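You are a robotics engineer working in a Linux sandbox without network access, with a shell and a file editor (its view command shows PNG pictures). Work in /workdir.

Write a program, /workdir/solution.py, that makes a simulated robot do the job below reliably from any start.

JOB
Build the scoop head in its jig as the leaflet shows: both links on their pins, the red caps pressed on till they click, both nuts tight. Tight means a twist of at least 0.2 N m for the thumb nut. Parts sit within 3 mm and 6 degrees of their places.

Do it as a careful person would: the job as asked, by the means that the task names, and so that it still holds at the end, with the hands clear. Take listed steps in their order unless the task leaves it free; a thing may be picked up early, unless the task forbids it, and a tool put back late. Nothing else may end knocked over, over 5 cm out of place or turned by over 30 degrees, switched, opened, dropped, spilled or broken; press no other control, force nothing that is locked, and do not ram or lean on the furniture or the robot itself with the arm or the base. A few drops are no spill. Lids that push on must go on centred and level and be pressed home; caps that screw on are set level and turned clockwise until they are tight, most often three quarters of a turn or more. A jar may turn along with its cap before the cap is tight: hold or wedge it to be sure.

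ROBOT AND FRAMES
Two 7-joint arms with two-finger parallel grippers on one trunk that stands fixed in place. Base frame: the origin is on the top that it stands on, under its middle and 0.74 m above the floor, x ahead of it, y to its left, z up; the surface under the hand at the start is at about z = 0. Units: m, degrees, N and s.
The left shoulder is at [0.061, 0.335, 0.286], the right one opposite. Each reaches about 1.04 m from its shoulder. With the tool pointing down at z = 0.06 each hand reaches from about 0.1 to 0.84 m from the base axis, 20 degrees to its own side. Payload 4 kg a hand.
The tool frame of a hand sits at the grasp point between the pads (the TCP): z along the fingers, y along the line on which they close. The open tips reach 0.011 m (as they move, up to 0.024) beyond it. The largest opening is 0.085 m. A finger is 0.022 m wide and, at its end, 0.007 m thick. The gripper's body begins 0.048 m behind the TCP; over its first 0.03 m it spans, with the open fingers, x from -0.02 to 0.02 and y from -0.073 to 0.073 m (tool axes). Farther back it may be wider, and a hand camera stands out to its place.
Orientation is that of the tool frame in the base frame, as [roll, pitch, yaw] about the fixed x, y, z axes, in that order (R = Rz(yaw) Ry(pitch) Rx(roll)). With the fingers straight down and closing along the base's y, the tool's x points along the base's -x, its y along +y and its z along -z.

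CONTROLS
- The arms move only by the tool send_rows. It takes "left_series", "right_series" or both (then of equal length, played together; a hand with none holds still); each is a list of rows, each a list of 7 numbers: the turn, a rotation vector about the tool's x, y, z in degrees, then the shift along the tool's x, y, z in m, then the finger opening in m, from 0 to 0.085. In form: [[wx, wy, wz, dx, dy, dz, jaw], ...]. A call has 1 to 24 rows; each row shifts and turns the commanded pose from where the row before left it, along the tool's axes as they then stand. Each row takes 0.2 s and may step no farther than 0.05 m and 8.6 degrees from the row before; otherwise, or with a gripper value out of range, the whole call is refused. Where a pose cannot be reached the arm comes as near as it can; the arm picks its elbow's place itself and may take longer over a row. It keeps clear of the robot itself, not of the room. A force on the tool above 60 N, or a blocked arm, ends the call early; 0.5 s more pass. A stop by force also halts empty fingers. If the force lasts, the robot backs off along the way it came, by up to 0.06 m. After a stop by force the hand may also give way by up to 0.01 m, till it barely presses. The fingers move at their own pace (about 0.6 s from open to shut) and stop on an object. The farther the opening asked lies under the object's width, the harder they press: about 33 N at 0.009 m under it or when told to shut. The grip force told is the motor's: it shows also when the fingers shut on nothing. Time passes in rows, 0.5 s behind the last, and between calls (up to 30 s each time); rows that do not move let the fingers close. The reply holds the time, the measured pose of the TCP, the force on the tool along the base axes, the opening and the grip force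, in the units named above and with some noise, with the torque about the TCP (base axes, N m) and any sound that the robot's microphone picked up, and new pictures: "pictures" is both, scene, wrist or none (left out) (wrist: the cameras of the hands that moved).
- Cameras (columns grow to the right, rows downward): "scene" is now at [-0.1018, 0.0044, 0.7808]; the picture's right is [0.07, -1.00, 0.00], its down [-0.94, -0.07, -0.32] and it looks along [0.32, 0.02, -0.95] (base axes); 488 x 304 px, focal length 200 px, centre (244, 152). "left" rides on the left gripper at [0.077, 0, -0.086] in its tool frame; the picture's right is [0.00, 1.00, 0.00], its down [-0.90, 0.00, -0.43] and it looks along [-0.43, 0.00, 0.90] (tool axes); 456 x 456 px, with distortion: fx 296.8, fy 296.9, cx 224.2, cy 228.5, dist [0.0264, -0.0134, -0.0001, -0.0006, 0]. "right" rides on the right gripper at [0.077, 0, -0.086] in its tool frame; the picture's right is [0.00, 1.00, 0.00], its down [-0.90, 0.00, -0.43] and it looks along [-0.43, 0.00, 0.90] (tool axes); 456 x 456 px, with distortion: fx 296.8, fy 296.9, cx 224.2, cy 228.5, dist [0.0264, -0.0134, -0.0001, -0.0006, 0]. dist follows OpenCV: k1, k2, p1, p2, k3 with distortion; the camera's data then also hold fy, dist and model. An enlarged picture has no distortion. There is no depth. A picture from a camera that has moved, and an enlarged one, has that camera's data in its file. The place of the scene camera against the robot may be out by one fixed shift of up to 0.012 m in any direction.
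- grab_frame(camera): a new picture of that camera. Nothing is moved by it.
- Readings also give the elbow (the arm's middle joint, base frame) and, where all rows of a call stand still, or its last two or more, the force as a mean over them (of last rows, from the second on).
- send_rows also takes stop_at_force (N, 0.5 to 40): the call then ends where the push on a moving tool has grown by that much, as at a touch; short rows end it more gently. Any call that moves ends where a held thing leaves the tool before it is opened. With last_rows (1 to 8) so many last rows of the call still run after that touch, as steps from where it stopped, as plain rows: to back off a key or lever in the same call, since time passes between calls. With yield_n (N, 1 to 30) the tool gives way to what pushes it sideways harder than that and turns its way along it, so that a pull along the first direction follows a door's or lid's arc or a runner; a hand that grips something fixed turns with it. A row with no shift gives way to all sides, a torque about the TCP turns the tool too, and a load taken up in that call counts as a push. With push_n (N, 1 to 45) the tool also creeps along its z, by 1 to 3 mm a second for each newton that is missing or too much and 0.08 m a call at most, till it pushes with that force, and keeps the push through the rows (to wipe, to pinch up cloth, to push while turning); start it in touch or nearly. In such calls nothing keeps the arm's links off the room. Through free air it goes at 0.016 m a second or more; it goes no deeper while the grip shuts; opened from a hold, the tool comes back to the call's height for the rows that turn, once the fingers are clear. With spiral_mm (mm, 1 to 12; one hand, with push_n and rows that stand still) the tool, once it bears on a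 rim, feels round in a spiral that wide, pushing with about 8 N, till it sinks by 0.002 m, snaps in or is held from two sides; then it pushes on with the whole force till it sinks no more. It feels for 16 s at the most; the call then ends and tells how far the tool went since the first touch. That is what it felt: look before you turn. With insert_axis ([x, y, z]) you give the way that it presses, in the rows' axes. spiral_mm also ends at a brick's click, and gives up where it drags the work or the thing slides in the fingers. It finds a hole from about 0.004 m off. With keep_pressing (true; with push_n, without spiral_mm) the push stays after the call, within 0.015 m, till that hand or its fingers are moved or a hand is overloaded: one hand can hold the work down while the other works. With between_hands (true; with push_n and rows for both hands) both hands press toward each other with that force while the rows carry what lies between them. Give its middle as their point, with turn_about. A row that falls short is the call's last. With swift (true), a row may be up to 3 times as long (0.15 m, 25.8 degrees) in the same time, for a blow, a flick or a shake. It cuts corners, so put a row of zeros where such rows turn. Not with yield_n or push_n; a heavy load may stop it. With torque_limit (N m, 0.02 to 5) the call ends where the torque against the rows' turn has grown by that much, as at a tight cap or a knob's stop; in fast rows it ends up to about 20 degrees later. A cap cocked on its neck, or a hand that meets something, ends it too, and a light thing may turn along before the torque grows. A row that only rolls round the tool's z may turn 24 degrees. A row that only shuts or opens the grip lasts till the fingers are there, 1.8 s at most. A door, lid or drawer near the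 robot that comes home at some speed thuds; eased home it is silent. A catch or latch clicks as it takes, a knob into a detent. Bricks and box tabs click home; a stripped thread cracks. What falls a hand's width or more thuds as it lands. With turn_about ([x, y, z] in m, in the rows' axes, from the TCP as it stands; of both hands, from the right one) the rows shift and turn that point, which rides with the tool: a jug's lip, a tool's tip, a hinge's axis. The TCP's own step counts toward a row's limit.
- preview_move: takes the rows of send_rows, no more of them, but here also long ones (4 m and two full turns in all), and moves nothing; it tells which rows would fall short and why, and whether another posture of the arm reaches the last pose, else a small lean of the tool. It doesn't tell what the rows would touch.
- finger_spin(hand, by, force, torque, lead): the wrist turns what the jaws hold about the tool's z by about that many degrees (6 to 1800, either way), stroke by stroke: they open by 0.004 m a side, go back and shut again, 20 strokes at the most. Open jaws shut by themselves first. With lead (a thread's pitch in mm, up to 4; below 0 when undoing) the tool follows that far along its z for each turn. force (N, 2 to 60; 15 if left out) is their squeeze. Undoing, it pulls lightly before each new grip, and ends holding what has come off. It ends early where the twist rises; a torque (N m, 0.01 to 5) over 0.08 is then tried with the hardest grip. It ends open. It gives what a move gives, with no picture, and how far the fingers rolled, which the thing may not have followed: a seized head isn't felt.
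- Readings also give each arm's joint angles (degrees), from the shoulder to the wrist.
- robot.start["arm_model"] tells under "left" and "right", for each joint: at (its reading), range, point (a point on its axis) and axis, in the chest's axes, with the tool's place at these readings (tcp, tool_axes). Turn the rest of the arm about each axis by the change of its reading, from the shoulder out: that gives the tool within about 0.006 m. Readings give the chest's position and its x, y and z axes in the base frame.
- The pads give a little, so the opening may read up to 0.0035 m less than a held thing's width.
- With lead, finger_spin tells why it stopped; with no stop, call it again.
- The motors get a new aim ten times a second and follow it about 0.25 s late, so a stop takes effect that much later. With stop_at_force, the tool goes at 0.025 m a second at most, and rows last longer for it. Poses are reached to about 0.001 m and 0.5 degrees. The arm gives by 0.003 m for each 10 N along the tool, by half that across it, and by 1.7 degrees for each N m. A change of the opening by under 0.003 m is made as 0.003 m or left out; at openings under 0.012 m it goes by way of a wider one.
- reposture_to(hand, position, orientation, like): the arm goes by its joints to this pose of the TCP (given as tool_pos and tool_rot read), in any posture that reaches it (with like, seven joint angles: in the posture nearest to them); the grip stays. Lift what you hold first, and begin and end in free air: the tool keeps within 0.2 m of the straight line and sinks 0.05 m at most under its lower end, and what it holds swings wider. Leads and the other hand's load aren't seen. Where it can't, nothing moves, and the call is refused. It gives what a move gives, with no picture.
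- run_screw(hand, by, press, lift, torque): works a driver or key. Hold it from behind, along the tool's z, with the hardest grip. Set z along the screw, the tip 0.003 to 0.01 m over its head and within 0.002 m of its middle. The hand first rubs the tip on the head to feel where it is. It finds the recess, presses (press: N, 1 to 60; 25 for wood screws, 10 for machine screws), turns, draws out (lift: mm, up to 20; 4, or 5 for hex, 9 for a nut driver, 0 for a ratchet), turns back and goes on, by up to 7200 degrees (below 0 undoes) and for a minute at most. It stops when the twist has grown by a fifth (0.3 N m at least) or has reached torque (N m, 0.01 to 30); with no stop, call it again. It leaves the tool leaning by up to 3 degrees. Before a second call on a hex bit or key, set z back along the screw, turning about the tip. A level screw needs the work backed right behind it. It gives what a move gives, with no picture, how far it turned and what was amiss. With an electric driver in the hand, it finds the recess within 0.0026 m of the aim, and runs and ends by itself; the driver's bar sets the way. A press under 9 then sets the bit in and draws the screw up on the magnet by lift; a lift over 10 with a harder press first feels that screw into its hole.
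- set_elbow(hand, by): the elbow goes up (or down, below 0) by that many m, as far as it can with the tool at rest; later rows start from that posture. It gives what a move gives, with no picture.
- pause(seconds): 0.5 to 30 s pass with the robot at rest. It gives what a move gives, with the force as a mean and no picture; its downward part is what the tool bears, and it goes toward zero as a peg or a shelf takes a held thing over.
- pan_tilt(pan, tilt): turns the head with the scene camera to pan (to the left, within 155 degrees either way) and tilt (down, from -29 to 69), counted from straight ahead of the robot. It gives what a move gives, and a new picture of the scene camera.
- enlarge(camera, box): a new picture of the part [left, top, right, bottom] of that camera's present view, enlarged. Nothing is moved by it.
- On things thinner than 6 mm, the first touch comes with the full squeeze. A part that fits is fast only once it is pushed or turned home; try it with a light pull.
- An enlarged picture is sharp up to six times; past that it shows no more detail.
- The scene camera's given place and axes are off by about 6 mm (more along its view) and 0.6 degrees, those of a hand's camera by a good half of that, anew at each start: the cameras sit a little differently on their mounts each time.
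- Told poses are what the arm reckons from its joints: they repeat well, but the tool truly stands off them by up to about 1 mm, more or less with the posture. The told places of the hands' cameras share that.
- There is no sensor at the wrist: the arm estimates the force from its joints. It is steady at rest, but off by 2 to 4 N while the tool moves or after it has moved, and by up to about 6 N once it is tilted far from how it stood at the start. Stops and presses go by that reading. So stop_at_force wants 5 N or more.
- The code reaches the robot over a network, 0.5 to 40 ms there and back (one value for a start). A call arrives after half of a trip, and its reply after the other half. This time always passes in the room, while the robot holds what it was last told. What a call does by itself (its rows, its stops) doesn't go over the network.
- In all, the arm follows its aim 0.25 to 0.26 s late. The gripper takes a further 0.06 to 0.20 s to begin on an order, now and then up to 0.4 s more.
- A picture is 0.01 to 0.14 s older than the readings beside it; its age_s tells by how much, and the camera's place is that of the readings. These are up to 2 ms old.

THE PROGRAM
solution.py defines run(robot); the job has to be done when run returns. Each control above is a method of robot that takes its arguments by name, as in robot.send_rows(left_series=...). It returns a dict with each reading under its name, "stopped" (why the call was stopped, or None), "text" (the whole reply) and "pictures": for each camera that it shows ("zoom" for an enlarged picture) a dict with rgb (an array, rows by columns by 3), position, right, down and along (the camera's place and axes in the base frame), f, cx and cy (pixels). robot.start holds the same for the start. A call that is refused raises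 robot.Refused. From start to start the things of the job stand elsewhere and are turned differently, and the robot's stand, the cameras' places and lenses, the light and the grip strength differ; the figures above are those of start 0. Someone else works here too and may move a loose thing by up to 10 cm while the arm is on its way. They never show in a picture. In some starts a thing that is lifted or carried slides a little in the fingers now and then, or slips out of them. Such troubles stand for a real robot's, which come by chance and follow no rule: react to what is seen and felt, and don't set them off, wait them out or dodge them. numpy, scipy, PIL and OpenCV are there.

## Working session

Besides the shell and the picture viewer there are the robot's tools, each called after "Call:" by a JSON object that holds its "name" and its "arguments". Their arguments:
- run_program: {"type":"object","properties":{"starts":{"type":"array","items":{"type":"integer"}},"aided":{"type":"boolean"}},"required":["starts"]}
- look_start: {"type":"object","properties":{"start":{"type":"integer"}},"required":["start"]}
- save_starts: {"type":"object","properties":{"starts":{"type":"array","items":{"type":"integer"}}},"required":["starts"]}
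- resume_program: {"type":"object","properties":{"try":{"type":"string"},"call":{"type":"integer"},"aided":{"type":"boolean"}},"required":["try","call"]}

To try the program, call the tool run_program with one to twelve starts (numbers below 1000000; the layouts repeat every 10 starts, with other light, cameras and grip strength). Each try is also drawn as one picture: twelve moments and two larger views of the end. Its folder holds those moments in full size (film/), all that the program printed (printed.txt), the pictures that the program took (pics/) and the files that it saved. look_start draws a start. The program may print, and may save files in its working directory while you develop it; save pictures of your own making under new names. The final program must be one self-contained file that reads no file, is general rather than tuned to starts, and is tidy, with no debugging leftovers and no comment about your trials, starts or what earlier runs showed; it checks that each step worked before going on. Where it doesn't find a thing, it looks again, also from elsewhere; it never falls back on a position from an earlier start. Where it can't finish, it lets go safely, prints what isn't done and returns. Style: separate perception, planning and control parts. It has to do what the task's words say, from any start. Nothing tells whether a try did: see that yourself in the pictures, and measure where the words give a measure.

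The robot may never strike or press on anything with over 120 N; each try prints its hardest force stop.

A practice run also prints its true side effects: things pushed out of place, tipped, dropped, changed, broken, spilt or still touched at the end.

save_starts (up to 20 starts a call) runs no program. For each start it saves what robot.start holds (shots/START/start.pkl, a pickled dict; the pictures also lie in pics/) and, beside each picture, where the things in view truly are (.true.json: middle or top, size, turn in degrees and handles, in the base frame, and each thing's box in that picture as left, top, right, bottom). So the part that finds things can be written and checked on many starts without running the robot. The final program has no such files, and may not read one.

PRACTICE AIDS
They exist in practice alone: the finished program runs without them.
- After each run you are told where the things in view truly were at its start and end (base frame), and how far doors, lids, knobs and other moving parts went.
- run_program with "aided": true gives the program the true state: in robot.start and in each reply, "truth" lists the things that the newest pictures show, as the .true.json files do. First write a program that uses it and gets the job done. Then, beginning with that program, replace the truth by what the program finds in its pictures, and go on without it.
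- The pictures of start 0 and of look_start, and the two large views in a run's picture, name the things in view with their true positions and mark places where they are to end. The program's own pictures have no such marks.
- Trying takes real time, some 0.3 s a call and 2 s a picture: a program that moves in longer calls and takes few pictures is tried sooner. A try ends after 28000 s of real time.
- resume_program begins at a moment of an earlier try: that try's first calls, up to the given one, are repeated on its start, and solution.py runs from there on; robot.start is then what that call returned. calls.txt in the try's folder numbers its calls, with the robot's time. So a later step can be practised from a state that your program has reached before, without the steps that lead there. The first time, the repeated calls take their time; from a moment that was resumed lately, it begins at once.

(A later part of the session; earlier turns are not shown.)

```bash
cd /workdir; cat src/50_planning.py
```

```text
SAFE_LEVEL = 112.0      # above the jig and all loose things
WIDE_MARGIN, NARROW_MARGIN = 16.0, 5.0


class Room:
    """What one arm has to keep clear of, and by what margin."""

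    def __init__(self, arm, scene, other_arm, margin, leave_out=()):
        self.arm, self.table, self.margin = arm, scene.table, margin
        self.balls = np.r_[MAST + (0, 0, 0, 0.6 * margin), HEAD, other_arm + (0, 0, 0, margin)]
        self.column = arm.column + (0, 0, 0, 0.7 * margin)
        self.tall = Solids()
        if scene.leaflet:
            behind = carry(inv(scene.table.pose), carry(scene.leaflet.pose, (0, 1000, 0)))
            side = abs(behind[:2]).argmax()
            facing = turn(2, 90 * side + (0 if behind[side] > 0 else 180))
            wall = Solids.prism(rectangle(scene.table.half[side] + 5, 3000, -3000, 3000), -1000, 3000)
            self.tall = scene.leaflet.solids.grown(margin) + wall.moved(scene.table.pose @ facing)
        self.low = solids_of([thing for thing in scene.loose if thing not in leave_out] + scene.assembly())

    def clearance(self, tool, hand, elbow=None):
        """The room to spare from tall things; `hand` is the hand with its load, as balls."""
        hand = carry_balls(tool, hand)
        body = np.r_[hand, self.arm.limb_balls(tool, elbow)[2:]]
        return min(ball_gap(body, self.balls), ball_gap(hand, self.column), lowest(tool, PALM) - self.margin,
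                   float((self.tall.distance(body[:, :3]) - body[:, 3]).min()),
                   float(self.table.inset(tool[:3, 3])) + 130)

    def low_clearance(self, tool, hand):
        """The distance from the jig and the loose things."""
        hand = carry_balls(tool, hand)
        hand = hand[hand[:, 2] - hand[:, 3] < SAFE_LEVEL + 20]
        if not len(hand):
            return 50.0
        return float((self.low.distance(hand[:, :3]) - hand[:, 3]).min())

    def ease(self, tool, hand):
        """Above 0 where the arm can take this pose; the more the better."""
        slack = self.arm.slack(tool)
        return slack if slack < 0 else min(slack, self.clearance(tool, hand))


def lowest(tool, balls):
    return float((carry(tool, balls[:, :3])[:, 2] - balls[:, 3]).min())


def lifted(tool, hand, level=SAFE_LEVEL):
    """The pose, raised until the hand and its load are above that level."""
    return raised(tool, max(0.0, level - lowest(tool, hand)))


def leg_poses(arm, start, end, stride):
    """Poses from one polar place to another, no more than `stride` apart."""
    probe = [arm.from_polar(polar) for polar in np.linspace(start, end, 7)]
    steps = np.array([to_step(inv(a) @ b) for a, b in zip(probe, probe[1:])])
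    length = max(np.linalg.norm(steps[:, :3], axis=1).max(), 5.5 * np.linalg.norm(steps[:, 3:], axis=1).max())
    return [arm.from_polar(polar) for polar in np.linspace(start, end, math.ceil(6 * length / stride) + 1)[1:]]


class Router:
    """Finds clear ways through the air from one pose to another. Its stops are polar places."""

    def __init__(self, room, start, goal, hand):
        self.room, self.hand = room, hand
        self.start, self.goal = room.arm.to_polar(start), room.arm.to_polar(goal)
        self.least = min(0.0, room.ease(start, hand) - 1)
        self.least_low = min(10.0, room.low_clearance(start, hand) - 1, room.low_clearance(goal, hand) - 1)
        self.verdicts = {}

    def free(self, pose):
        return (self.room.ease(pose, self.hand) >= self.least
                and self.room.low_clearance(pose, self.hand) >= self.least_low)

    def clear(self, here, there):
        key = here.tobytes(), there.tobytes()
        if key not in self.verdicts:
            poses = leg_poses(self.room.arm, here, there, 20)[::-1]
            self.verdicts[key] = all(map(self.free, poses[::4] + poses[2::4] + poses[1::2]))
        return self.verdicts[key]

    def plain_stops(self):
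        """The direct way, then ways up, round at some radius, and down."""
        a, b = self.start, self.goal
        yield [a, b]
        for height, radius, turn_first in itertools.product((0, 230, 330), (None, 275, 400, 560), (0, 1)):
            up, over = a.copy(), b.copy()
            up[2] = over[2] = max(height, a[2], b[2])
            attitude = (over if turn_first else up)[3:]
            yield [a, up, np.r_[up[0], radius or up[1], up[2], attitude],
                   np.r_[over[0], radius or over[1], up[2], attitude], over, b]

    def winding_stops(self):
        """Ways by random places, joined up from both ends."""
        random = np.random.default_rng(0)
        ends = np.array([self.start, self.goal])
        trees = [[[end]] for end in ends]
        for _ in range(250):
            blend = ends[0] + (ends[1] - ends[0]) * np.clip(random.uniform(-0.3, 1.3, 6), 0, 1)
            spot = blend + random.normal(0, 1, 6) * (12, 70, 0, 5, 5, 35) + (0, 0, random.uniform(0, 330), 0, 0, 0)
            if random.random() < 0.4:
                spot[1], spot[3:5] = random.uniform(170, 330), 0
            if abs(spot[5]) > 178 or not self.free(self.room.arm.from_polar(spot)):
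                continue
            links = [next((path for path in sorted(tree, key=lambda path: np.linalg.norm(
                (path[-1] - spot) * (6, 1, 1, 5, 5, 2)) + 100 * len(path))[:3] if self.clear(path[-1], spot)), None)
                for tree in trees]
            if all(links):
                yield links[0] + [spot] + links[1][::-1]
                return
            for tree, link in zip(trees, links):
                tree += [link + [spot]] if link else []

    def legs(self, thorough):
        if self.free(self.room.arm.from_polar(self.goal)):
            for stops in itertools.chain(self.plain_stops(), self.winding_stops() if thorough else ()):
                legs = [(here, there) for here, there in zip(stops, stops[1:]) if abs(here - there).max() > 0.01]
                if all(self.clear(*leg) for leg in legs):
                    return legs
        return None


def find_route(room, start, goal, hand, stride=45.0, thorough=True):
    """A clear way through the air as a list of legs, each a list of poses; or None."""
    legs = Router(room, start, goal, hand).legs(thorough)
    return None if legs is None else [leg_poses(room.arm, *leg, stride) for leg in legs]


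@dataclass(eq=False)
class Hold:
    """A way to hold a part."""
    pose: np.ndarray    # of the tool, in the part's frame
    width: float
    cost: float
    rest: np.ndarray    # of the part on the table, when it is let go


LEANS = [0] + [sign * lean for lean in (15, 25, 35, 45, 55, 62) for sign in (1, -1)]


def pinch(point, yaw, lean, rise, width):
    """The tool's pose with a point between the pads, `rise` above their lowest corner."""
    tip = tip_reach(width)
    x, z = 0.0, tip - rise
    if lean:
        # The middle of the level line across the pad.
        s, c = math.sin(math.radians(abs(lean))), math.cos(math.radians(lean))
        along_tip = min(2 * PAD_HALF_WIDTH, rise / s)
        x, z = np.sign(lean) * (PAD_HALF_WIDTH - along_tip / 2), tip - (2 * rise - along_tip * s) / c / 2
    return shift(*point) @ turn(2, yaw) @ turn(1, lean) @ DOWN @ shift(-x, 0, -z)


def holds(shape, grips, leans):
    """The ways to hold a part that stands upright; the tool leans about its closing axis."""
    spots = [(grip, spot) for grip in grips for spot in grip.spots]
    for (rank, (grip, spot)), lean in itertools.product(enumerate(spots), leans):
        for yaw in grip.yaws if shape.symmetry else [0]:
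            pose = pinch((*spot, grip.top - 0.4 * grip.depth), yaw, lean, 0.6 * grip.depth, grip.width)
            hand = carry_balls(pose, hand_balls(grip.width + (3 if grip is shape.grip else 8)))
            if (shape.solids.distance(hand[:, :3]) - hand[:, 3]).min() > 0:
                cost = 4 * rank + abs(lean) / 2 + 8 * (grip is not shape.grip) + 3 * (yaw and shape in JAWS.values())
                yield Hold(pose, grip.width, cost, np.eye(4))


def righting_holds(part):
    """The ways to take a toppled part so as to stand it up, or at least to lay it on its side."""
    shape, axis, width = part.shape, part.pose[:3, 2], part.shape.grip.width
    heading = math.degrees(math.atan2(axis[1], axis[0]))
    floor = carry(part.pose, shape.corners)[:, 2].min()
    for yaw, lean, (rank, (along, depth)) in itertools.product(
            range(0, 360, 30), LEANS, enumerate([(0.76, 6), (0.6, 6), (0.76, 3), (0.5, 3)])):
        point = carry(part.pose, (0, 0, along * shape.height))
        pose = inv(part.pose) @ pinch(point, heading + yaw, lean, min(depth, point[2] - floor - 1.5), width)
        if abs(pose[2, 1]) > 0.1:
            continue
        rests = [tipped(shape, from_step([0, 0, 0, *pose[:3, 1] * tilt])) for tilt in (0, 90, -90)]
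        for rest in [rest for rest in rests if lean_of(rest @ pose) > 123 and lowest(rest @ pose, PALM) > 22][:1]:
            fall = max(0.0, 0.5 - lowest(rest @ pose, finger_balls(width)))
            cost = 4 * rank + (lean ** 2 + (180 - lean_of(rest @ pose)) ** 2) / 200 + 35 * (rest is not rests[0])
            if fall < 7:
                yield Hold(pose, width, cost + fall, raised(rest, fall))


def same_turns(shape):
    """The turns that leave a part as it was."""
    return [turn(2, yaw) for yaw in range(0, 360, shape.symmetry or 15)]


def approach_ease(room, tool, opening, load=np.empty((0, 4)), least_gap=1.0):
    """How well the hand can come straight down to this pose, or below 0."""
    hand = hand_balls(opening)
    above = lifted(tool, np.r_[hand, load])
    ease = min(room.ease(tool, hand), room.ease(above, np.r_[hand, load]))
    if ease < 0:
        return ease
    gap = min(room.low_clearance(raised(tool, by), hand) for by in (0, 8, 20, 40))
    return min(ease, 15, 5 * (gap - least_gap))


@dataclass(eq=False)
class Plan:
    """A part, the arm that takes it and how, and the pose that the part is to be given."""
    part: Thing
    arm: ArmModel
    spin: np.ndarray
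    hold: Hold
    opening: float
    merit: float
    goal: np.ndarray = None
    direct: bool = True     # whether the goal is the seat, or a better place to take the part from

    @property
    def grasp(self):
        return self.part.pose @ self.spin @ self.hold.pose

    @property
    def delivery(self):
        return self.goal @ self.hold.pose


def grasps(room, part, ways):
    """The plans with which this arm can take a part where it lies, by one of these holds."""
    for hold, spin in itertools.product(ways, [np.eye(4)] if part.toppled else same_turns(part.shape)):
        for play in (12, 6):
            ease = approach_ease(room, part.pose @ spin @ hold.pose, hold.width + play)
            if ease > 0:
                yield Plan(part, room.arm, spin, hold, hold.width + play, ease - hold.cost + play / 2)
                break


def placings(room, shape, place, hold, play, least_gap):
    """The poses in which a held part can be put down there, each with its ease, the best first.

    A round part may be turned in any way.
    """
    load = carry_balls(inv(hold.pose), shape.balls)
    poses = [place] if shape.symmetry else [place @ spin @ hold.rest for spin in same_turns(shape)]
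    eases = [approach_ease(room, pose @ hold.pose, hold.width + play, load, least_gap) for pose in poses]
    return sorted(((ease + 0.05 * room.arm.slack(pose @ hold.pose), pose) for ease, pose in zip(eases, poses)
                   if ease > 0), key=lambda item: -item[0])


def seatings(room, shape, seat):
    """The upright holds with which this arm can seat a part, each with the part's pose for it."""
    return [(replace(hold, cost=hold.cost - ease), goal) for hold in holds(shape, [shape.grip], [0])
            for ease, goal in placings(room, shape, seat, hold, 1, -0.6)[:1]]


def direct_plans(room, part, ways):
    """The ways for this arm to take a part from above and put it straight in its seat."""
    for hold, goal in [] if part.toppled else ways:
        for plan in grasps(room, part, [hold]):
            yield replace(plan, goal=goal)


def free_poses(scene, part, near):
    """Poses on the bare table with room all round the part, the nearest to a point first."""
    shape = part.shape
    own = part.solids.distance(scene.cells + (0, 0, part.centre[2])) < 25
    taken = cKDTree(scene.cells[~(scene.bare | own & scene.seen) | (scene.table.inset(scene.cells) < 40), :2])
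    things = solids_of([thing for thing in scene.loose if thing is not part] + scene.assembly())
    outline = shape.balls[::3, :3] * (1, 1, 0)
    spots = scene.cells[taken.query(scene.cells[:, :2])[0] > 38][::3]
    for spot in sorted(spots, key=lambda spot: math.dist(spot[:2], near[:2])):
        for yaw in range(0, shape.symmetry or 1, 30):
            pose = flat(*spot, yaw) @ shift(*-shape.centre[:2])
            points = carry(pose, outline)
            if taken.query(points[:, :2])[0].min() > 28 and things.distance(points + (0, 0, 4)).min() > 30:
                yield pose


def staging_plans(rooms, scene, part, handy):
    """Ways to move a part to a place at which one of the arms can take it by one of its `handy` holds."""
    shape = part.shape
    ways = list(righting_holds(part) if part.toppled else holds(shape, [shape.grip, *shape.spare_grips], LEANS))
    options = [(room, plan) for room in rooms
               for plan in sorted(grasps(room, part, ways), key=lambda plan: -plan.merit)[:4]]
    options.sort(key=lambda option: -option[1].merit)

    def good_place(pose):
        return any(plan.merit > 18 for room, best in zip(rooms, handy)
                   for plan in grasps(room, Thing(shape, pose), [replace(hold, cost=0) for hold in best[:2]]))

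    def can_go_on(thing):
        onward = (hold for hold in righting_holds(thing) if lean_of(hold.rest) < 1)
        return not thing.toppled or any(any(grasps(room, thing, [hold])) for hold in onward for room in rooms)

    near = (2 * scene.jig.centre + part.centre) / 3
    places = list(itertools.islice(filter(good_place, free_poses(scene, part, near)), 40)) if options else []
    for room, plan in options:
        goals = (next((goal for ease, goal in placings(room, shape, place, plan.hold, 8, 4)
                       if ease > 5 and can_go_on(Thing(shape, goal))), None) for place in places)
        for goal in itertools.islice((goal for goal in goals if goal is not None), 2):
            yield replace(plan, goal=goal, direct=False)


def way_up(room, grasp, hand):
    """Three poses that lift a part into free air, drawing it out from under anything above it; or None."""
    start = raised(grasp, 8)
    least = min(0.0, room.ease(start, hand) - 1)
    for aside in np.concatenate([[(0, 0)]] + [circle(0, 0, reach, 12) for reach in (15, 30, 50)]):
        out = shift(*aside) @ start
        top = lifted(out, hand)
        slide = [shift(*aside * share) @ start for share in (0.3, 0.6, 1) if aside.any()]
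        climb = [raised(out, by) for by in np.linspace(0, top[2, 3] - out[2, 3], 7)]
        if (all(room.ease(pose, hand) >= least for pose in climb[::-1] + slide)
                and all(room.low_clearance(pose, hand) > 2 for pose in slide + climb * bool(slide))):
            return start, out, top
    return None


def can_carry(room, plan):
    hand = np.r_[hand_balls(plan.hold.width), carry_balls(inv(plan.hold.pose), plan.part.shape.balls)]
    way = way_up(room, plan.grasp, hand)
    return way is not None and find_route(room, way[-1], lifted(plan.delivery, hand), hand) is not None


# ---- where to look from, and where to wait ----------------------------------

def look_pose(mount, target, distance, attitude, slant):
    """The tool's pose from which the camera sees the target, `slant` away from along the tool."""
    ray = np.array([-math.sin(math.radians(slant)), 0, math.cos(math.radians(slant))])
    return shift(*target) @ attitude @ shift(*-(mount[:3, 3] + distance * ray))


def attitudes(yaw_step, leans):
    """Attitudes of the tool, each leaning this much toward four sides."""
    for lean, yaw in itertools.product(leans, range(0, 360, yaw_step)):
        for axis, sign in itertools.product((0, 1), (1, -1)) if lean else [(0, 1)]:
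            yield turn(2, yaw) @ turn(axis, sign * lean) @ DOWN


def angle_between(a, b):
    return math.degrees(math.acos(np.clip(((a[:3, :3] * b[:3, :3]).sum() - 1) / 2, -1, 1)))


def sees(room, tool, mount, points, hand):
    """Which of the points the camera sees from there."""
    camera = tool @ mount
    seen = carry(inv(camera), points)
    inside = (abs(seen[:, :2]).max(1) < 0.68 * seen[:, 2]) & (seen[:, 2] < 480)
    balls = np.r_[room.balls, room.column, carry_balls(tool, hand[hand[:, 2] > -80][::4] + (0, 0, 0, 4))]
    inside[inside] = ~(balls_hide(balls, camera[:3, 3], points[inside]) | room.tall.grown(4 - room.margin).hide(
        camera[:3, 3], points[inside]))
    return inside


def viewpoints(room, mount, hand, points, distance, candidates, slant=15.0):
    """Those of the candidate attitudes, as poses, from which the arm can safely look at the points."""
    for attitude in candidates:
        tool = lifted(look_pose(mount, points.mean(0), distance, attitude, slant), hand)
        if room.ease(tool, hand) > 3 and sees(room, tool, mount, points, hand).mean() > 0.8:
            yield tool


def spread_out(poses, count):
    """Some of the poses, with attitudes as unlike as can be."""
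    chosen = poses[:1]
    while len(chosen) < min(count, len(poses)):
        chosen.append(max(poses, key=lambda pose: min(angle_between(pose, other) for other in chosen)
                          - 0.7 * (180 - lean_of(pose))))
    return chosen


def search_view(room, mount, hand, cells):
    """The pose from which this arm sees most of these cells, and which of them it sees."""
    best = None, np.zeros(len(cells), bool)
    for target in cells[::max(1, len(cells) // 14)]:
        for tool in viewpoints(room, mount, hand, target[None], 330, attitudes(60, (0, 25)), 10):
            seen = sees(room, tool, mount, cells, hand)
            if seen.sum() > best[1].sum():
                best = tool, seen
    return best


def waiting_poses(room, tool, hand, sweep, jig):
    """Poses that keep this arm clear of some balls, the best for staying out of the way first."""
    arm, now = room.arm, room.arm.to_polar(tool)
    rated = []
    for bearing, (radius, height), spin in itertools.product(
            range(-160, 161, 20), ((290, 260), (290, 340), (400, 340), (210, 440)), (0, 90, -90)):
        pose = arm.from_polar([bearing, radius, height, 0, 0, spin])
        ease = room.ease(pose, hand)
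        if ease > 5 and (gap := ball_gap(arm.body(pose, hand[::6] + (0, 0, 0, 10)), sweep)) > 25:
            rated.append((min(gap, 150) + min(apart(pose, jig), 520) / 3 + 3 * min(ease, 25)
                          - abs(bearing - now[0]) / 3 - abs(spin - now[5]) / 15, bearing, pose))
    rated.sort(key=lambda item: -item[0])
    return [pose for index, (_, bearing, pose) in enumerate(rated)
            if bearing not in [item[1] for item in rated[:index]]]
```

```bash
cd /workdir; cat src/60_control.py
```

```text
# =============================================================================
# Control
# =============================================================================

class Trouble(Exception):
    """Something went wrong that another try may put right."""


class GiveUp(Exception):
    """The job cannot be finished."""


def camera_pose(picture):
    pose = shift(*1000 * np.asarray(picture["position"]))
    u, _, vt = np.linalg.svd(np.array([picture["right"], picture["down"], picture["along"]]).T)
    pose[:3, :3] = u @ vt
    return pose


class Hand:
    """One arm with its gripper and its camera."""

    AIM_STEP, AIM_TURN = 1.09, 0.5      # the arm takes its aims in steps of this size

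    def __init__(self, rig, name):
        self.rig, self.name = rig, name
        start = rig.robot.start
        foot, shoulder = 1000 * (np.array(start["arm_model"][name]["point"][:2]) + start["chest position"])
        self.model = ArmModel(name, (*foot[:2], shoulder[2]))
        self.read(start)
        picture = start["pictures"][name]
        self.told_mount = self.mount = inv(self.tool) @ camera_pose(picture)
        self.lens = picture["f"], np.array([picture["cx"], picture["cy"]]), len(picture["rgb"])
        self.table_colour = None
        self.opening = WIDEST_OPENING
        self.held = None        # a Thing with its pose in the tool frame
        self.hold = None        # the way in which it was taken
        self.calibrated = False
        self.waiting = False    # whether it stands out of the other's way

    def read(self, reply):
        value = lambda key: np.array(reply[f"{self.name}_{key}"], float)
        self.tool = shift(*1000 * value("tool_pos"))
        self.tool[:3, :3] = Rotation.from_euler("xyz", value("tool_rot"), degrees=True).as_matrix()
        self.joints, self.elbow = value("joint angles"), 1000 * value("elbow")
        self.force, self.torque, self.width = value("force"), value("torque"), 1000 * float(value("width"))

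    @property
    def outline(self):
        """The hand and its load as balls in the tool frame."""
        balls = hand_balls(min(self.width, WIDEST_OPENING))
        return np.r_[balls, carry_balls(self.held.pose, self.held.shape.balls)] if self.held else balls

    @property
    def envelope(self):
        """The outline, with the fingers also where they are about to go."""
        return self.outline if self.held else np.r_[self.outline, finger_balls(self.opening)]

    @property
    def load(self):
        return Thing(self.held.shape, self.tool @ self.held.pose)

    @property
    def body(self):
        return np.r_[self.model.column, self.model.body(self.tool, self.outline, self.elbow)]

    # ---- moving ----

    def send(self, steps, **options):
        """Plays steps (shift, turn) in the tool's axes. Returns the reply to the last call."""
        rows = [[*map(float, step[3:]), *(float(mm) / 1000 for mm in step[:3]), self.opening / 1000]
                for step in steps]
        for first in range(0, len(rows), 24):
            reply = self.rig.call("send_rows", **{f"{self.name}_series": rows[first:first + 24]}, **options)
            if reply["stopped"]:
                break
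        return reply

    def follow(self, poses, **options):
        return self.send([to_step(inv(a) @ b) for a, b in zip([self.tool] + poses, poses)], **options)

    def line(self, goal, stride=25.0, **options):
        step = to_step(inv(self.tool) @ goal)
        count = math.ceil(max(np.linalg.norm(step[:3]), 5.5 * np.linalg.norm(step[3:]), 0.01) / stride)
        return self.follow([self.tool @ from_step(step * (i + 1) / count) for i in range(count)], **options)

    def error_to(self, goal):
        """The shift and the turn, about the base's axes, that are left to the goal."""
        return np.r_[goal[:3, 3] - self.tool[:3, 3], to_step(goal @ inv(self.tool))[3:]]

    def align(self, goal):
        """Comes as close to a pose nearby as the arm's steps allow."""
        self.line(goal, 10)
        steps = np.repeat([self.AIM_STEP, self.AIM_TURN], 3)
        for _ in range(3):
            error = self.error_to(goal)
            error = np.round(error / steps) * steps * (abs(error) > 0.6 * steps)
            if not error.any():
                break
            self.line(shift(*self.tool[:3, 3] + error[:3]) @ from_step([0, 0, 0, *error[3:]])
                      @ shift(*-self.tool[:3, 3]) @ self.tool)

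    def lower(self, by, force, stride=5.0):
        """Goes straight down until it meets that force. Returns whether it did."""
        return bool(self.line(raised(self.tool, -by), stride, stop_at_force=force)["stopped"])

    def feel(self, way, force):
        """Slides along a short way, given in the base frame, while pushing lightly down."""
        step = np.r_[way @ self.tool[:3, :3] / 2, 0, 0, 0]
        return self.send([step, step], push_n=force)

    def rise(self, level=SAFE_LEVEL, gently=0.0):
        if gently:
            self.line(raised(self.tool, gently), 4)
        goal = lifted(self.tool, self.outline, level)
        if goal[2, 3] > self.tool[2, 3] + 1:
            self.line(goal, 20)

    def set_opening(self, opening):
        self.opening = float(np.clip(opening, 0, WIDEST_OPENING))
        return self.send([np.zeros(6)])

    def take(self, shape, hold, grasp):
        """Shuts the fingers on a part; `grasp` is where the tool would stand for exactly that hold."""
        opening = self.opening
        self.set_opening(0)
        if abs(self.width - hold.width + 1) > 3:
            self.set_opening(opening)
            raise Trouble(f"the fingers did not get the {shape.name}")
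        x, _, z = (inv(self.tool) @ grasp)[:3, 3]
        self.held, self.hold = Thing(shape, shift(x, 0, z) @ inv(hold.pose)), hold

    def release(self, play):
        """Opens the fingers that much wider than the part."""
        self.set_opening(self.hold.width + play)
        self.held = None

    def spin(self, torque):
        """Turns a nut clockwise for a while and lets go. Returns the twist that it met, or 0."""
        reply = self.rig.call("finger_spin", hand=self.name, by=1800, force=15, torque=torque, lead=NUT_PITCH)
        self.held, self.opening = None, self.width
        reason = reply["stopped"] or ""
        slipping = re.search(r"about ([\d.]+) N m", reason)
        return torque if "rose to the torque" in reason else float(slipping[1]) if slipping else 0.0

    def tidy_posture(self, room):
        """Brings the elbow back on top, which the plans count on, if there is room for that."""
        posture = self.model.posture(self.tool)
        if posture is None or (math.dist(self.elbow, self.model.frames(posture)[0]) < 75 and not (
                (abs(self.joints) > 135) & (abs(self.joints) > abs(posture) + 8))[::2].any()):
            return True
        hand = self.outline
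        least = min(0.0, room.clearance(self.tool, hand, self.elbow) - 3)
        for joints in np.linspace(self.joints, posture, 9)[1:-1]:
            elbow, tool = self.model.frames(joints)
            if room.clearance(tool, hand, elbow) < least or room.low_clearance(tool, hand) < 10:
                return False
        try:
            self.rig.call("reposture_to", hand=self.name, position=(self.tool[:3, 3] / 1000).tolist(),
                          orientation=Rotation.from_matrix(self.tool[:3, :3]).as_euler("xyz", degrees=True).tolist(),
                          like=posture.tolist())
        except Trouble:
            return False
        return True

    def fly(self, route, room):
        """Follows a route through the air and checks that it got there."""
        for leg in route:
            for part in np.array_split(np.arange(len(leg)), math.ceil(len(leg) / 14)):
                goal = leg[part[-1]]
                reply = self.follow([leg[i] for i in part])
                self.check_load()
                error = self.error_to(goal)
                if reply["stopped"] or np.linalg.norm(error[:3]) > 8 or np.linalg.norm(error[3:]) > 3:
                    raise Trouble(f"the {self.name} arm fell short on its way")
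                self.tidy_posture(room)

    def check_load(self):
        if self.held and self.width < 1.5:
            lost, self.held = self.held, None
            raise Trouble(f"the {lost.shape.name} slipped out")
        if self.held and abs(self.width - self.hold.width + 1) > 4:
            self.hold = replace(self.hold, width=self.width + 1)
            raise Trouble(f"the {self.held.shape.name} shifted in the fingers")

    # ---- looking ----

    def picture(self, target=None, half_size=0.0):
        """A view of that much round a target, or of all that the camera sees."""
        focal, centre, size = self.lens
        half, middle = size // 2, np.array([size // 2] * 2)
        if target is not None:
            seen = carry(inv(self.tool @ self.mount), target)
            half = int(np.clip(focal * half_size / seen[2], size / 12, size / 2))
            middle = np.clip(centre + focal * seen[:2] / seen[2], half, size - half).astype(int)
        box = [int(edge) for edge in (*middle - half, *middle + half)]
        picture = self.rig.robot.enlarge(camera=self.name, box=box)["pictures"]["zoom"]
        self.tool[:3, :3] = (camera_pose(picture) @ inv(self.told_mount))[:3, :3]
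        if target is None:
            self.table_colour = table_colour(picture["rgb"])
        opening = self.hold.width + 0.5 if self.held else min(self.width, WIDEST_OPENING)
        own = carry_balls(self.tool, hand_balls(opening) + (0, 0, 0, 1))
        others = np.r_[MAST, self.model.column, self.rig.other(self).body] + (0, 0, 0, 3)
        return View(picture["rgb"], self.tool @ self.mount, picture["f"],
                    (picture["cx"] - 0.5, picture["cy"] - 0.5), self.table_colour, np.r_[own, others])


class Rig:
    """The robot: its two hands and its head camera."""

    def __init__(self, robot):
        self.robot = robot
        self.hands = [Hand(self, "left"), Hand(self, "right")]
        self.sounds = []
        self.head_offset = np.zeros(3)

    def other(self, hand):
        return self.hands[hand is self.hands[0]]

    def call(self, control, **arguments):
        try:
            reply = getattr(self.robot, control)(**arguments)
        except self.robot.Refused as refusal:
            raise Trouble(f"{control} was refused: {refusal}") from refusal
        for hand in self.hands:
            hand.read(reply)
        self.sounds += [line for line in reply["text"].splitlines() if line.startswith("heard")]
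        return reply

    def heard_click(self):
        return any("snap" in sound or "click" in sound for sound in self.sounds)

    def overview(self):
        """The head camera's view, put together from enlarged tiles."""
        height, width = self.robot.start["pictures"]["scene"]["rgb"].shape[:2]
        w, h = width // 4, height // 4
        tiles = [[self.robot.enlarge(camera="scene", box=[w * i, h * j, w * i + w, h * j + h])["pictures"]["zoom"]
                  for i in range(4)] for j in range(4)]
        rgb = np.vstack([np.hstack([tile["rgb"] for tile in row]) for row in tiles])
        first = tiles[0][0]
        balls = np.concatenate([MAST] + [hand.body for hand in self.hands]) + (0, 0, 0, 8)
        return View(rgb, shift(*self.head_offset) @ camera_pose(first), first["f"],
                    (first["cx"] - 0.5, first["cy"] - 0.5), table_colour(rgb), balls)
```

```bash
cd /workdir; cat src/70_job.py
```

```text
# =============================================================================
# The job
# =============================================================================

@dataclass
class Step:
    """One part of the leaflet's order. Poses and heights are in the jig's frame."""
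    name: str
    shape: Shape
    seat: object                # gives the part's pose from the parts fitted so far
    entry: float                # the top of what it goes over
    finish: object              # what brings it home and lets go, once it is over its pins
    short: tuple = (0, 0, 0)    # where it is lowered to, counted from its seat
    rests: bool = True          # whether it bears on something there


TIGHT, TIGHTENING = 0.3, 0.4    # N m, with a margin for the wrist's reckoning
FEELING_PATH = np.r_[[(0, 1.3), (0, 0), (0, -1.4), (1.3, 0), (-1.3, 0)], circle(0, 0, 2.5, 6)[:, ::-1],
                     circle(0, 0, 3.6, 8)[:, ::-1]]


def jaw_pin(fitted, side):
    return carry(fitted[JAWS[side].name].pose, (JAW_PIN[0], side * JAW_PIN[1], 0))[:2]


def link_seat(fitted, side):
    """Between the slider's pin and the jaw's, true to the jaw's, which it meets first."""
    front, back = jaw_pin(fitted, side), carry(fitted["slider"].pose, (0, side * SLIDER_PIN_Y, 0))[:2]
    along = (front - back) / math.dist(front, back)
    return flat(*front - along * LINK_SPAN / 2, LINK_LEVEL, math.degrees(math.atan2(along[1], along[0])))


def leaflet_steps():
    sides, studs = {"left": 1, "right": -1}.items(), dict(zip(("front", "back"), STUD_XS)).items()
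    pin_top = PLATE_TOP + JAW_PIN_TOP
    return [
        Step("left jaw", JAWS[1], lambda _: flat(0, PIVOT_Y, PLATE_TOP, 0.6), PIVOT_TOP, Job.let_go),
        Step("right jaw", JAWS[-1], lambda _: flat(0, -PIVOT_Y, PLATE_TOP, -0.6), PIVOT_TOP, Job.press_down,
             (0, 0, 7.5), rests=False),
        *(Step(f"{name} bush", BUSH, lambda _, x=x: shift(x, 0, BLOCK_TOP), STUD_TOP, Job.let_go)
          for name, x in studs),
        Step("slider", SLIDER, lambda _: shift(SLIDER_X, 0, BLOCK_TOP), STUD_TOP, Job.push_forward, (-4, 0, 0)),
        *(Step(f"{name} link", LINK, lambda fitted, s=side: link_seat(fitted, s), pin_top, Job.let_go)
          for name, side in sides),
        *(Step(f"{name} cap", CAP, lambda fitted, s=side: shift(*jaw_pin(fitted, s), CAP_LEVEL), pin_top,
               Job.snap_on, (0, 0, 1)) for name, side in sides),
        Step("cover", COVER, lambda _: shift(z=COVER_LEVEL), STUD_TOP, Job.let_go),
        *(Step(f"{name} nut", NUT, lambda _, x=x: shift(x, 0, NUT_LEVEL), STUD_TOP, Job.screw_down, (0, 0, 5.2))
          for name, x in studs)]


class Worker:
    """Moves the hands about the table, looks for things and carries them."""

    def __init__(self, robot):
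        self.rig = Rig(robot)
        view = self.rig.overview()
        self.scene = Scene(view)
        self.scene.update(view)
        self.margin = WIDE_MARGIN

    # ---- getting about ----

    def room(self, hand, leave_out=(), as_if_alone=False):
        other = self.rig.other(hand)
        return Room(hand.model, self.scene, other.model.column if as_if_alone else other.body, self.margin, leave_out)

    def route(self, hand, goal, as_if_alone=False, thorough=True):
        room = self.room(hand, as_if_alone=as_if_alone)
        return find_route(room, hand.tool, goal, hand.envelope, 35 if hand.held else 45, thorough)

    def go_over(self, hand, pose, sight=np.empty((0, 4))):
        """Takes a hand through the air to a pose, or as near above it as is safe.

        The other arm makes way if it has to, also for the way down from there and for a line of sight.
        """
        other, goal = self.rig.other(hand), lifted(pose, hand.envelope)
        if hand.model.posture(pose) is None or hand.model.posture(goal) is None:
            raise Trouble(f"the {hand.name} arm does not reach that far")
        bulk = hand.envelope[::6] + (0, 0, 0, 10)
        needed = np.r_[hand.model.body(pose, bulk), sight]
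        in_the_way = ball_gap(needed, other.body[len(other.model.column):]) < 10
        hand.tidy_posture(self.room(hand))
        route = None if in_the_way else self.route(hand, goal, thorough=False)
        if route is None and (route := self.route(hand, goal, as_if_alone=True)) is not None:
            sweep = np.concatenate([needed] + [hand.model.body(stop, bulk) for leg in route for stop in leg[::-2]])
            if not self.make_way(other, sweep):
                route = self.route(hand, goal) if not in_the_way or self.make_way(other, needed) else None
        if route is None:
            raise Trouble(f"no way was found for the {hand.name} arm")
        hand.waiting = False
        hand.fly(route, self.room(hand))

    def make_way(self, hand, sweep):
        """Takes an arm out of the way of some balls. Returns whether it could."""
        hand.tidy_posture(self.room(hand))
        poses = waiting_poses(self.room(hand), hand.tool, hand.envelope, sweep,
                              (self.scene.jig or self.scene.table).pose)
        for thorough, pose in itertools.product((False, True), poses[:5]):
            route = self.route(hand, pose, thorough=thorough)
            if route is not None:
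                hand.waiting = True
                hand.fly(route, self.room(hand))
                return True
        return False

    # ---- looking ----

    def look(self, hand, thing, attitude, distance=225.0):
        """A wide view of a thing, from about that attitude."""
        points = carry(thing.pose, thing.shape.marks[::5])
        candidates = sorted([shift(*-attitude[:3, 3]) @ attitude, *attitudes(30, (0, 20, 40))],
                            key=lambda other: angle_between(attitude, other) + 180 - lean_of(other))
        for as_if_alone, choice in ((False, candidates[:10]), (True, candidates), (False, candidates[10:])):
            room = self.room(hand, as_if_alone=as_if_alone)
            for pose in itertools.islice(viewpoints(room, hand.mount, hand.outline, points, distance, choice), 3):
                with suppress(Trouble):
                    self.go_over(hand, pose, beads((pose @ hand.mount)[:3, 3], thing.centre, 20))
                    return hand.picture()
        raise Trouble(f"the {hand.name} hand found no place from which to see the {thing.shape.name}")

    def calibrate(self, hand):
        """Learns how the hand's camera sits, from several views of the jig."""
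        scene, sightings = self.scene, []
        points = carry(scene.jig.pose, at_height(rectangle(-130, 70, -40, 40), 20))
        poses = list(viewpoints(self.room(hand, as_if_alone=True), hand.mount, hand_balls(WIDEST_OPENING), points, 270,
                                attitudes(30, (0, 20, 35)), 10))
        hand.opening = WIDEST_OPENING
        for pose in sorted(spread_out(poses, 4), key=lambda pose: hand.model.to_polar(pose)[5]):
            with suppress(Trouble):
                self.go_over(hand, pose, beads((pose @ hand.mount)[:3, 3], scene.jig.centre, 40))
                fit = scene.sight_jig(hand.picture(), [fit.pose for _, fit in sightings[-1:]])
                if fit.support > 0.6:
                    sightings.append((hand.tool.copy(), fit))
        result = calibrate(hand.mount, sightings) if len(sightings) > 1 else None
        if result is None:
            scene.jig = scene.jig if sightings else None
            raise Trouble(f"the {hand.name} camera did not find the jig")
        before = scene.jig.centre
        hand.mount, scene.jig.pose = result
        hand.calibrated = True
        if not self.rig.head_offset.any():
            self.rig.head_offset = (scene.jig.centre - before) * (1, 1, 0)
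            scene.correct(self.rig.head_offset)

    def look_over(self, found):
        """Looks at the parts of the table that do not count as seen, until `found()`."""
        scene = self.scene
        hidden = solids_of(scene.assembly()[:1] + [scene.leaflet] * bool(scene.leaflet))
        scene.seen |= hidden.distance(scene.cells + (0, 0, 5)) < 10
        while not found() and not scene.seen.all():
            cells = np.flatnonzero(~scene.seen)
            options = [(hand, *search_view(self.room(hand, as_if_alone=True), hand.mount, hand.outline,
                                           scene.cells[cells])) for hand in self.rig.hands]
            hand, pose, seen = max(options, key=lambda option: option[2].sum())
            if seen.sum() < 3:
                break
            scene.seen[cells[seen]] = True
            with suppress(Trouble):
                self.go_over(hand, pose, beads((pose @ hand.mount)[:3, 3], scene.cells[cells[seen]].mean(0), 50))
                scene.update(hand.picture())

    def search(self, shape):
        """Finds a thing of this kind: where none has looked yet, where the table is not bare, or anywhere."""
        scene = self.scene

        def found():
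            return scene.jig if shape is JIG else scene.of_kind(shape)

        self.look_over(found)
        if not found():
            scene.update(self.rig.overview())
            scene.seen &= scene.bare
            self.look_over(found)
        if not found():
            scene.decoys.clear()
            scene.seen[:] = False
            self.look_over(found)
        if not found():
            raise GiveUp(f"the {shape.name} is nowhere to be seen")
        return found()

    def look_at_part(self, hand, plan):
        """Finds the plan's part again from close by. Returns it, and the views that show how it lies."""
        scene, part, views = self.scene, plan.part, []
        for side in (0, 50, -50, 100):
            scene.update(self.look(hand, part, turn(2, side) @ plan.grasp))
            before, part = part, scene.nearest(part.shape, part.centre, 150) or part
            moved = math.dist(part.centre, before.centre)
            if moved < 50:
                views = [hand.picture(part.centre, part.shape.radius + 14)] + views * int(moved < 8)
                if not scene.measure_loose(views, part):
                    views = []
                elif len(views) > 1 or lean_of(part.pose) < 3:
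                    return part, views
        scene.dismiss(part)
        raise Trouble(f"the {part.shape.name} is not where it seemed to be")

    def look_at_load(self, hand):
        """Measures how the part lies in the fingers. Returns the view, and whether it showed the part."""
        held = hand.held
        view = hand.picture(hand.load.centre, held.shape.radius + 14)
        fit = fit_held(view, held, hand.tool)
        shown = fit.support > 0.66
        if shown:
            held.pose = inv(hand.tool) @ fit.pose
        return view, shown

    # ---- choosing ----

    def plans(self, parts, seat, favourite):
        """Hands with plans to get one of these parts to the seat, then to better places; the best first."""
        hands, shape = self.rig.hands, parts[0].shape
        hand_of = {hand.model: hand for hand in hands}

        def effort(plan):
            hand = hand_of[plan.arm]
            spins = [hand.model.to_polar(pose)[5] for pose in (hand.tool, plan.grasp, plan.delivery)]
            return (abs(np.diff(spins)).sum() / 20 + apart(plan.grasp, shift(*hand.model.shoulder)) / 60
                    + 8 * hand.waiting + 8 * (not hand.calibrated) - 30 * (hand is favourite) - plan.merit)

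        rooms = {part: [self.room(hand, [part], True) for hand in hands] for part in parts}
        if seat is None:
            handy = [list(holds(shape, [shape.grip], [0]))] * len(hands)
        else:
            ways = [seatings(self.room(hand, parts, True), shape, self.scene.jig.pose @ seat) for hand in hands]
            handy = [sorted((hold for hold, _ in way), key=lambda hold: hold.cost) for way in ways]
            direct = [plan for part in parts for room, way in zip(rooms[part], ways)
                      for plan in direct_plans(room, part, way)]
            for plan in sorted(direct, key=effort)[:4]:
                yield hand_of[plan.arm], plan
        for part in sorted(parts, key=lambda part: part.toppled):
            for plan in sorted(staging_plans(rooms[part], self.scene, part, handy), key=effort):
                yield hand_of[plan.arm], plan

    def choose(self, parts, seat, favourite=None):
        """The best plan that can be carried out; the margins are narrowed only if there is none."""
        for self.margin in (WIDE_MARGIN, NARROW_MARGIN):
            for hand, plan in itertools.islice(self.plans(parts, seat, favourite), 16):
                if can_carry(self.room(hand, [plan.part], True), plan):
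                    return hand, plan
        raise Trouble(f"no way was found to take the {parts[0].shape.name}")

    # ---- handling ----

    def pick(self, hand, plan, views):
        scene, part, shape, planned = self.scene, plan.part, plan.part.shape, plan.grasp
        over = carry(part.pose, shape.corners)[:, 2].max() + 10 - lowest(planned, finger_balls(plan.opening))
        hand.opening = plan.opening
        self.go_over(hand, planned)
        hand.line(raised(planned, over), 20)
        view = hand.picture(part.centre, shape.radius + 12)
        if not (scene.measure_loose([view], part) and scene.measure_loose([view] + views, part)
                and math.dist(plan.grasp[:3, 3], planned[:3, 3]) < 9 and angle_between(plan.grasp, planned) < 12):
            raise Trouble(f"the {shape.name} does not lie as it did")
        hand.align(raised(plan.grasp, over))
        if hand.lower(hand.tool[2, 3] - plan.grasp[2, 3], 8):
            raise Trouble(f"the fingers met something at the {shape.name}")
        hand.take(shape, plan.hold, plan.grasp)
        scene.loose.remove(part)
        for pose, stride in zip(way_up(self.room(hand), hand.tool, hand.outline) or [raised(hand.tool, 8)], (4, 10, 20)):
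            hand.line(pose, stride)
        hand.rise()
        hand.check_load()

    def put_down(self, hand, pose):
        """Sets the held part on the table, after a look whether the place is still free."""
        held = hand.held
        self.go_over(hand, pose @ inv(held.pose))
        view = hand.picture()
        self.look_at_load(hand)
        view.blank_out(hand.load, 4)
        self.scene.update(view)
        goal = pose @ inv(held.pose)
        if self.room(hand).low_clearance(goal, hand.outline) < 3:
            raise Trouble(f"the place for the {held.shape.name} is taken")
        hand.line(raised(goal, 25), 20)
        if hand.lower(17, 8):
            raise Trouble(f"the {held.shape.name} met something on its way down")
        hand.lower(11, 6, 1.5)
        self.scene.loose.append(Thing(held.shape, pose))
        hand.release(8)
        hand.rise(gently=16)

    def lay_aside(self, hand):
        """Puts the held part down at some free place."""
        room, load = self.room(hand, as_if_alone=True), hand.load
        goals = (goal for place in free_poses(self.scene, load, load.centre)
                 for ease, goal in placings(room, load.shape, place, hand.hold, 8, 4)[:1] if ease > 5)
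        for goal in itertools.islice(goals, 0, 40, 8):
            with suppress(Trouble):
                self.put_down(hand, goal)
            if not hand.held:
                return
            hand.rise()

    def fetch(self, shape, seat):
        """Gets a part of this kind into a hand that can seat it. Returns the hand and its plan.

        What lies on top of the part is moved first.
        """
        scene = self.scene
        for _ in range(8):
            parts = self.search(shape)
            bare = [part for part in parts if not scene.riders(part)]
            parts, goal = (bare, seat) if bare else (scene.riders(parts[0])[:1], None)
            hand, plan = self.choose(parts, goal)
            if not hand.calibrated:
                self.calibrate(hand)
            part, views = self.look_at_part(hand, plan)
            if scene.riders(part):
                continue
            taker, plan = self.choose([part], goal, hand)
            if taker is hand:
                self.pick(hand, plan, views)
                if plan.direct:
                    return hand, plan
                self.put_down(hand, plan.goal)
        raise Trouble(f"the {shape.name} could not be brought to the jig")


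class Job(Worker):
    """The steps of the leaflet."""

    def __init__(self, robot):
        super().__init__(robot)
        self.last_hold = None       # the hand that put the last part in, and where it let go

    # ---- getting a part over its pins ----

    def landing(self, step, spin=0.0):
        """The pose in the jig that a part is lowered to; a round part may be turned as is handy."""
        return shift(*step.short) @ step.seat(self.scene.fitted) @ turn(2, 0 if step.shape.symmetry else spin)

    def aim(self, hand, step, spin):
        """Looks at the jig and the held part. Returns the tool's pose with the part lowered."""
        scene, held = self.scene, hand.held
        landing = self.landing(step, spin)
        aside = shift(y=14 * np.sign(landing[1, 3]) * (step.shape is LINK))
        self.go_over(hand, scene.jig.pose @ landing @ aside @ inv(held.pose))
        wide = hand.picture()
        close, shown = self.look_at_load(hand)
        if not shown or abs(to_step(hand.hold.pose @ held.pose)[3:]).max() > 10:
            raise Trouble(f"the {held.shape.name} lies askew in the fingers")
        if not scene.measure_jig([wide, close], hand.load.solids):
            hand.calibrated = False
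            raise Trouble("the jig is not where it was")
        if step.shape in (LINK, CAP):
            scene.measure_linkage([wide, close], hand.load.solids)
        return scene.jig.pose @ self.landing(step, spin) @ inv(held.pose)

    def slide_on(self, hand, step, goal):
        """Lowers the part over its pins, feeling for them where it catches. Returns whether it is down."""
        def height():
            return hand.tool[2, 3] - goal[2, 3]

        hand.lower(height() + 3 * step.rests, 8, 3)
        for way in np.diff(FEELING_PATH, axis=0, prepend=0):
            before = height()
            if before < 2:
                break
            hand.feel(self.scene.jig.pose[:3, :2] @ way, 6)
            if 2 < height() < before - 1.5:
                hand.lower(height() + 3 * step.rests, 12, 3)
        hand.check_load()
        return height() < 2

    def insert(self, hand, step, spin):
        for _ in range(3):
            goal = self.aim(hand, step, spin)
            hand.line(lifted(goal, hand.outline), 20)
            hand.align(raised(goal, step.entry - self.landing(step)[2, 3] + 3))
            if self.slide_on(hand, step, goal):
                return
            hand.rise(gently=6)
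        raise Trouble(f"the {step.name} did not go on")

    # ---- bringing it home ----

    def press(self, hand, step, force):
        """Pushes on a part with the fingertips, one on each side of any pin. Returns its height above its seat."""
        opening = 0.0 if step.shape in (CAP, LINK) else 9.0
        hand.set_opening(opening)
        top = (self.scene.jig.pose @ step.seat(self.scene.fitted))[2, 3] + step.shape.grip.top + tip_reach(opening)
        hand.lower(hand.tool[2, 3] - top + 1 + force / 4, force, 3)
        return hand.tool[2, 3] - top

    def let_go(self, hand, step):
        hand.release(6)

    def push_forward(self, hand, step):
        """Moves the slider along its slots until it stops against the bushes."""
        jig = self.scene.jig.pose
        hand.line(raised(hand.tool, 1))
        hand.line(jig @ shift(9) @ inv(jig) @ hand.tool, 1.5, stop_at_force=7)
        hand.release(6)

    def press_down(self, hand, step):
        """Lets go of a jaw that leaves the fingers no room, and pushes it the rest of the way."""
        hand.release(3)
        hand.line(raised(hand.tool, step.shape.grip.depth + 4), 5)
        self.press(hand, step, 10)

    def snap_on(self, hand, step):
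        """Presses a cap until it is heard to click."""
        for _ in range(3):
            if not self.rig.heard_click():
                hand.lower(5, 12, 1.5)
        hand.release(6)

    def screw_down(self, hand, step):
        """Turns a nut down its stud until it is tight."""
        hand.line(raised(hand.tool, 1))
        if not any(hand.spin(TIGHTENING) >= TIGHT for _ in range(8)):
            raise GiveUp(f"the {step.name} did not get tight")

    def put_in(self, hand, step, spin):
        self.rig.sounds.clear()
        self.insert(hand, step, spin)
        self.last_hold = hand, hand.tool.copy()
        step.finish(self, hand, step)
        self.scene.fitted[step.name] = Thing(step.shape, step.seat(self.scene.fitted))
        hand.rise(gently=16)

    # ---- checking it ----

    def seen_in_place(self, hand, step):
        scene = self.scene
        seat, attitude = step.seat(scene.fitted), hand.tool
        for side in (0, 50, -50):
            with suppress(Trouble):
                view = self.look(hand, Thing(step.shape, scene.jig.pose @ seat), turn(2, side) @ attitude, 170)
                scene.measure_jig([view])
                scene.measure_linkage([view])
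                fit = scene.measure_fitted([view], step.name, firmness(1, 1, 1, 0.3, 0.3, 1))
                if fit.support > 0.55 and apart(fit.pose, seat) < 2.5 and abs(fit.pose[2, 3] - seat[2, 3]) < 2:
                    return True
        return False

    def check(self, step):
        """Makes sure by sight, or else by a push, that a part is home. If it is not, it counts as loose again."""
        scene, (hand, pose) = self.scene, self.last_hold
        if (step.shape is not CAP or self.rig.heard_click()) and self.seen_in_place(hand, step):
            return
        self.go_over(hand, pose)
        height = self.press(hand, step, 30 if step.shape is CAP else 12)
        hand.rise(gently=8)
        if abs(height) > 2:
            part = scene.fitted.pop(step.name)
            if height > 0:
                scene.loose.append(Thing(part.shape, raised(scene.jig.pose @ part.pose, height)))
            raise Trouble(f"the {step.name} is not in its place")

    # ---- the whole job ----

    def do(self, step):
        self.search(JIG)
        if any(hand.held for hand in self.rig.hands):
            raise Trouble("a hand is not free")
        if step.name not in self.scene.fitted:
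            hand, plan = self.fetch(step.shape, self.landing(step))
            self.put_in(hand, step, yaw_of(inv(self.scene.jig.pose) @ plan.goal))
        self.check(step)

    def recover(self):
        """Brings the hands up into free air, with nothing in them."""
        for hand in self.rig.hands:
            with suppress(Trouble):
                hand.rise(gently=8 * (lowest(hand.tool, hand.outline) < SAFE_LEVEL - 5))
                if hand.held:
                    self.lay_aside(hand)

    def stand_back(self):
        """Takes both arms away from the middle of the table, so that neither is in the other's way."""
        for hand in self.rig.hands:
            with suppress(Trouble):
                self.make_way(hand, beads((100, 0, 300), (600, 0, 300), 120))

    def persist(self, step):
        """Tries a step until it has worked."""
        for attempt in range(10):
            try:
                self.margin = WIDE_MARGIN if attempt < 4 else NARROW_MARGIN
                return self.do(step)
            except Trouble as trouble:
                print(f"{step.name}: {trouble}")
                self.recover()
                if attempt % 3 == 2:
                    self.stand_back()
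        raise GiveUp(f"the {step.name} could not be put in")

    def run(self):
        steps = leaflet_steps()
        try:
            while steps:
                self.persist(steps[0])
                steps.pop(0)
            print("The scoop head is built.")
        except Exception as reason:
            print(f"Stopped: {reason}. Not done: {', '.join(step.name for step in steps)}.")
            self.recover()
        for hand in self.rig.hands:
            with suppress(Trouble):
                hand.rise(180)


def run(robot):
    Job(robot).run()
```

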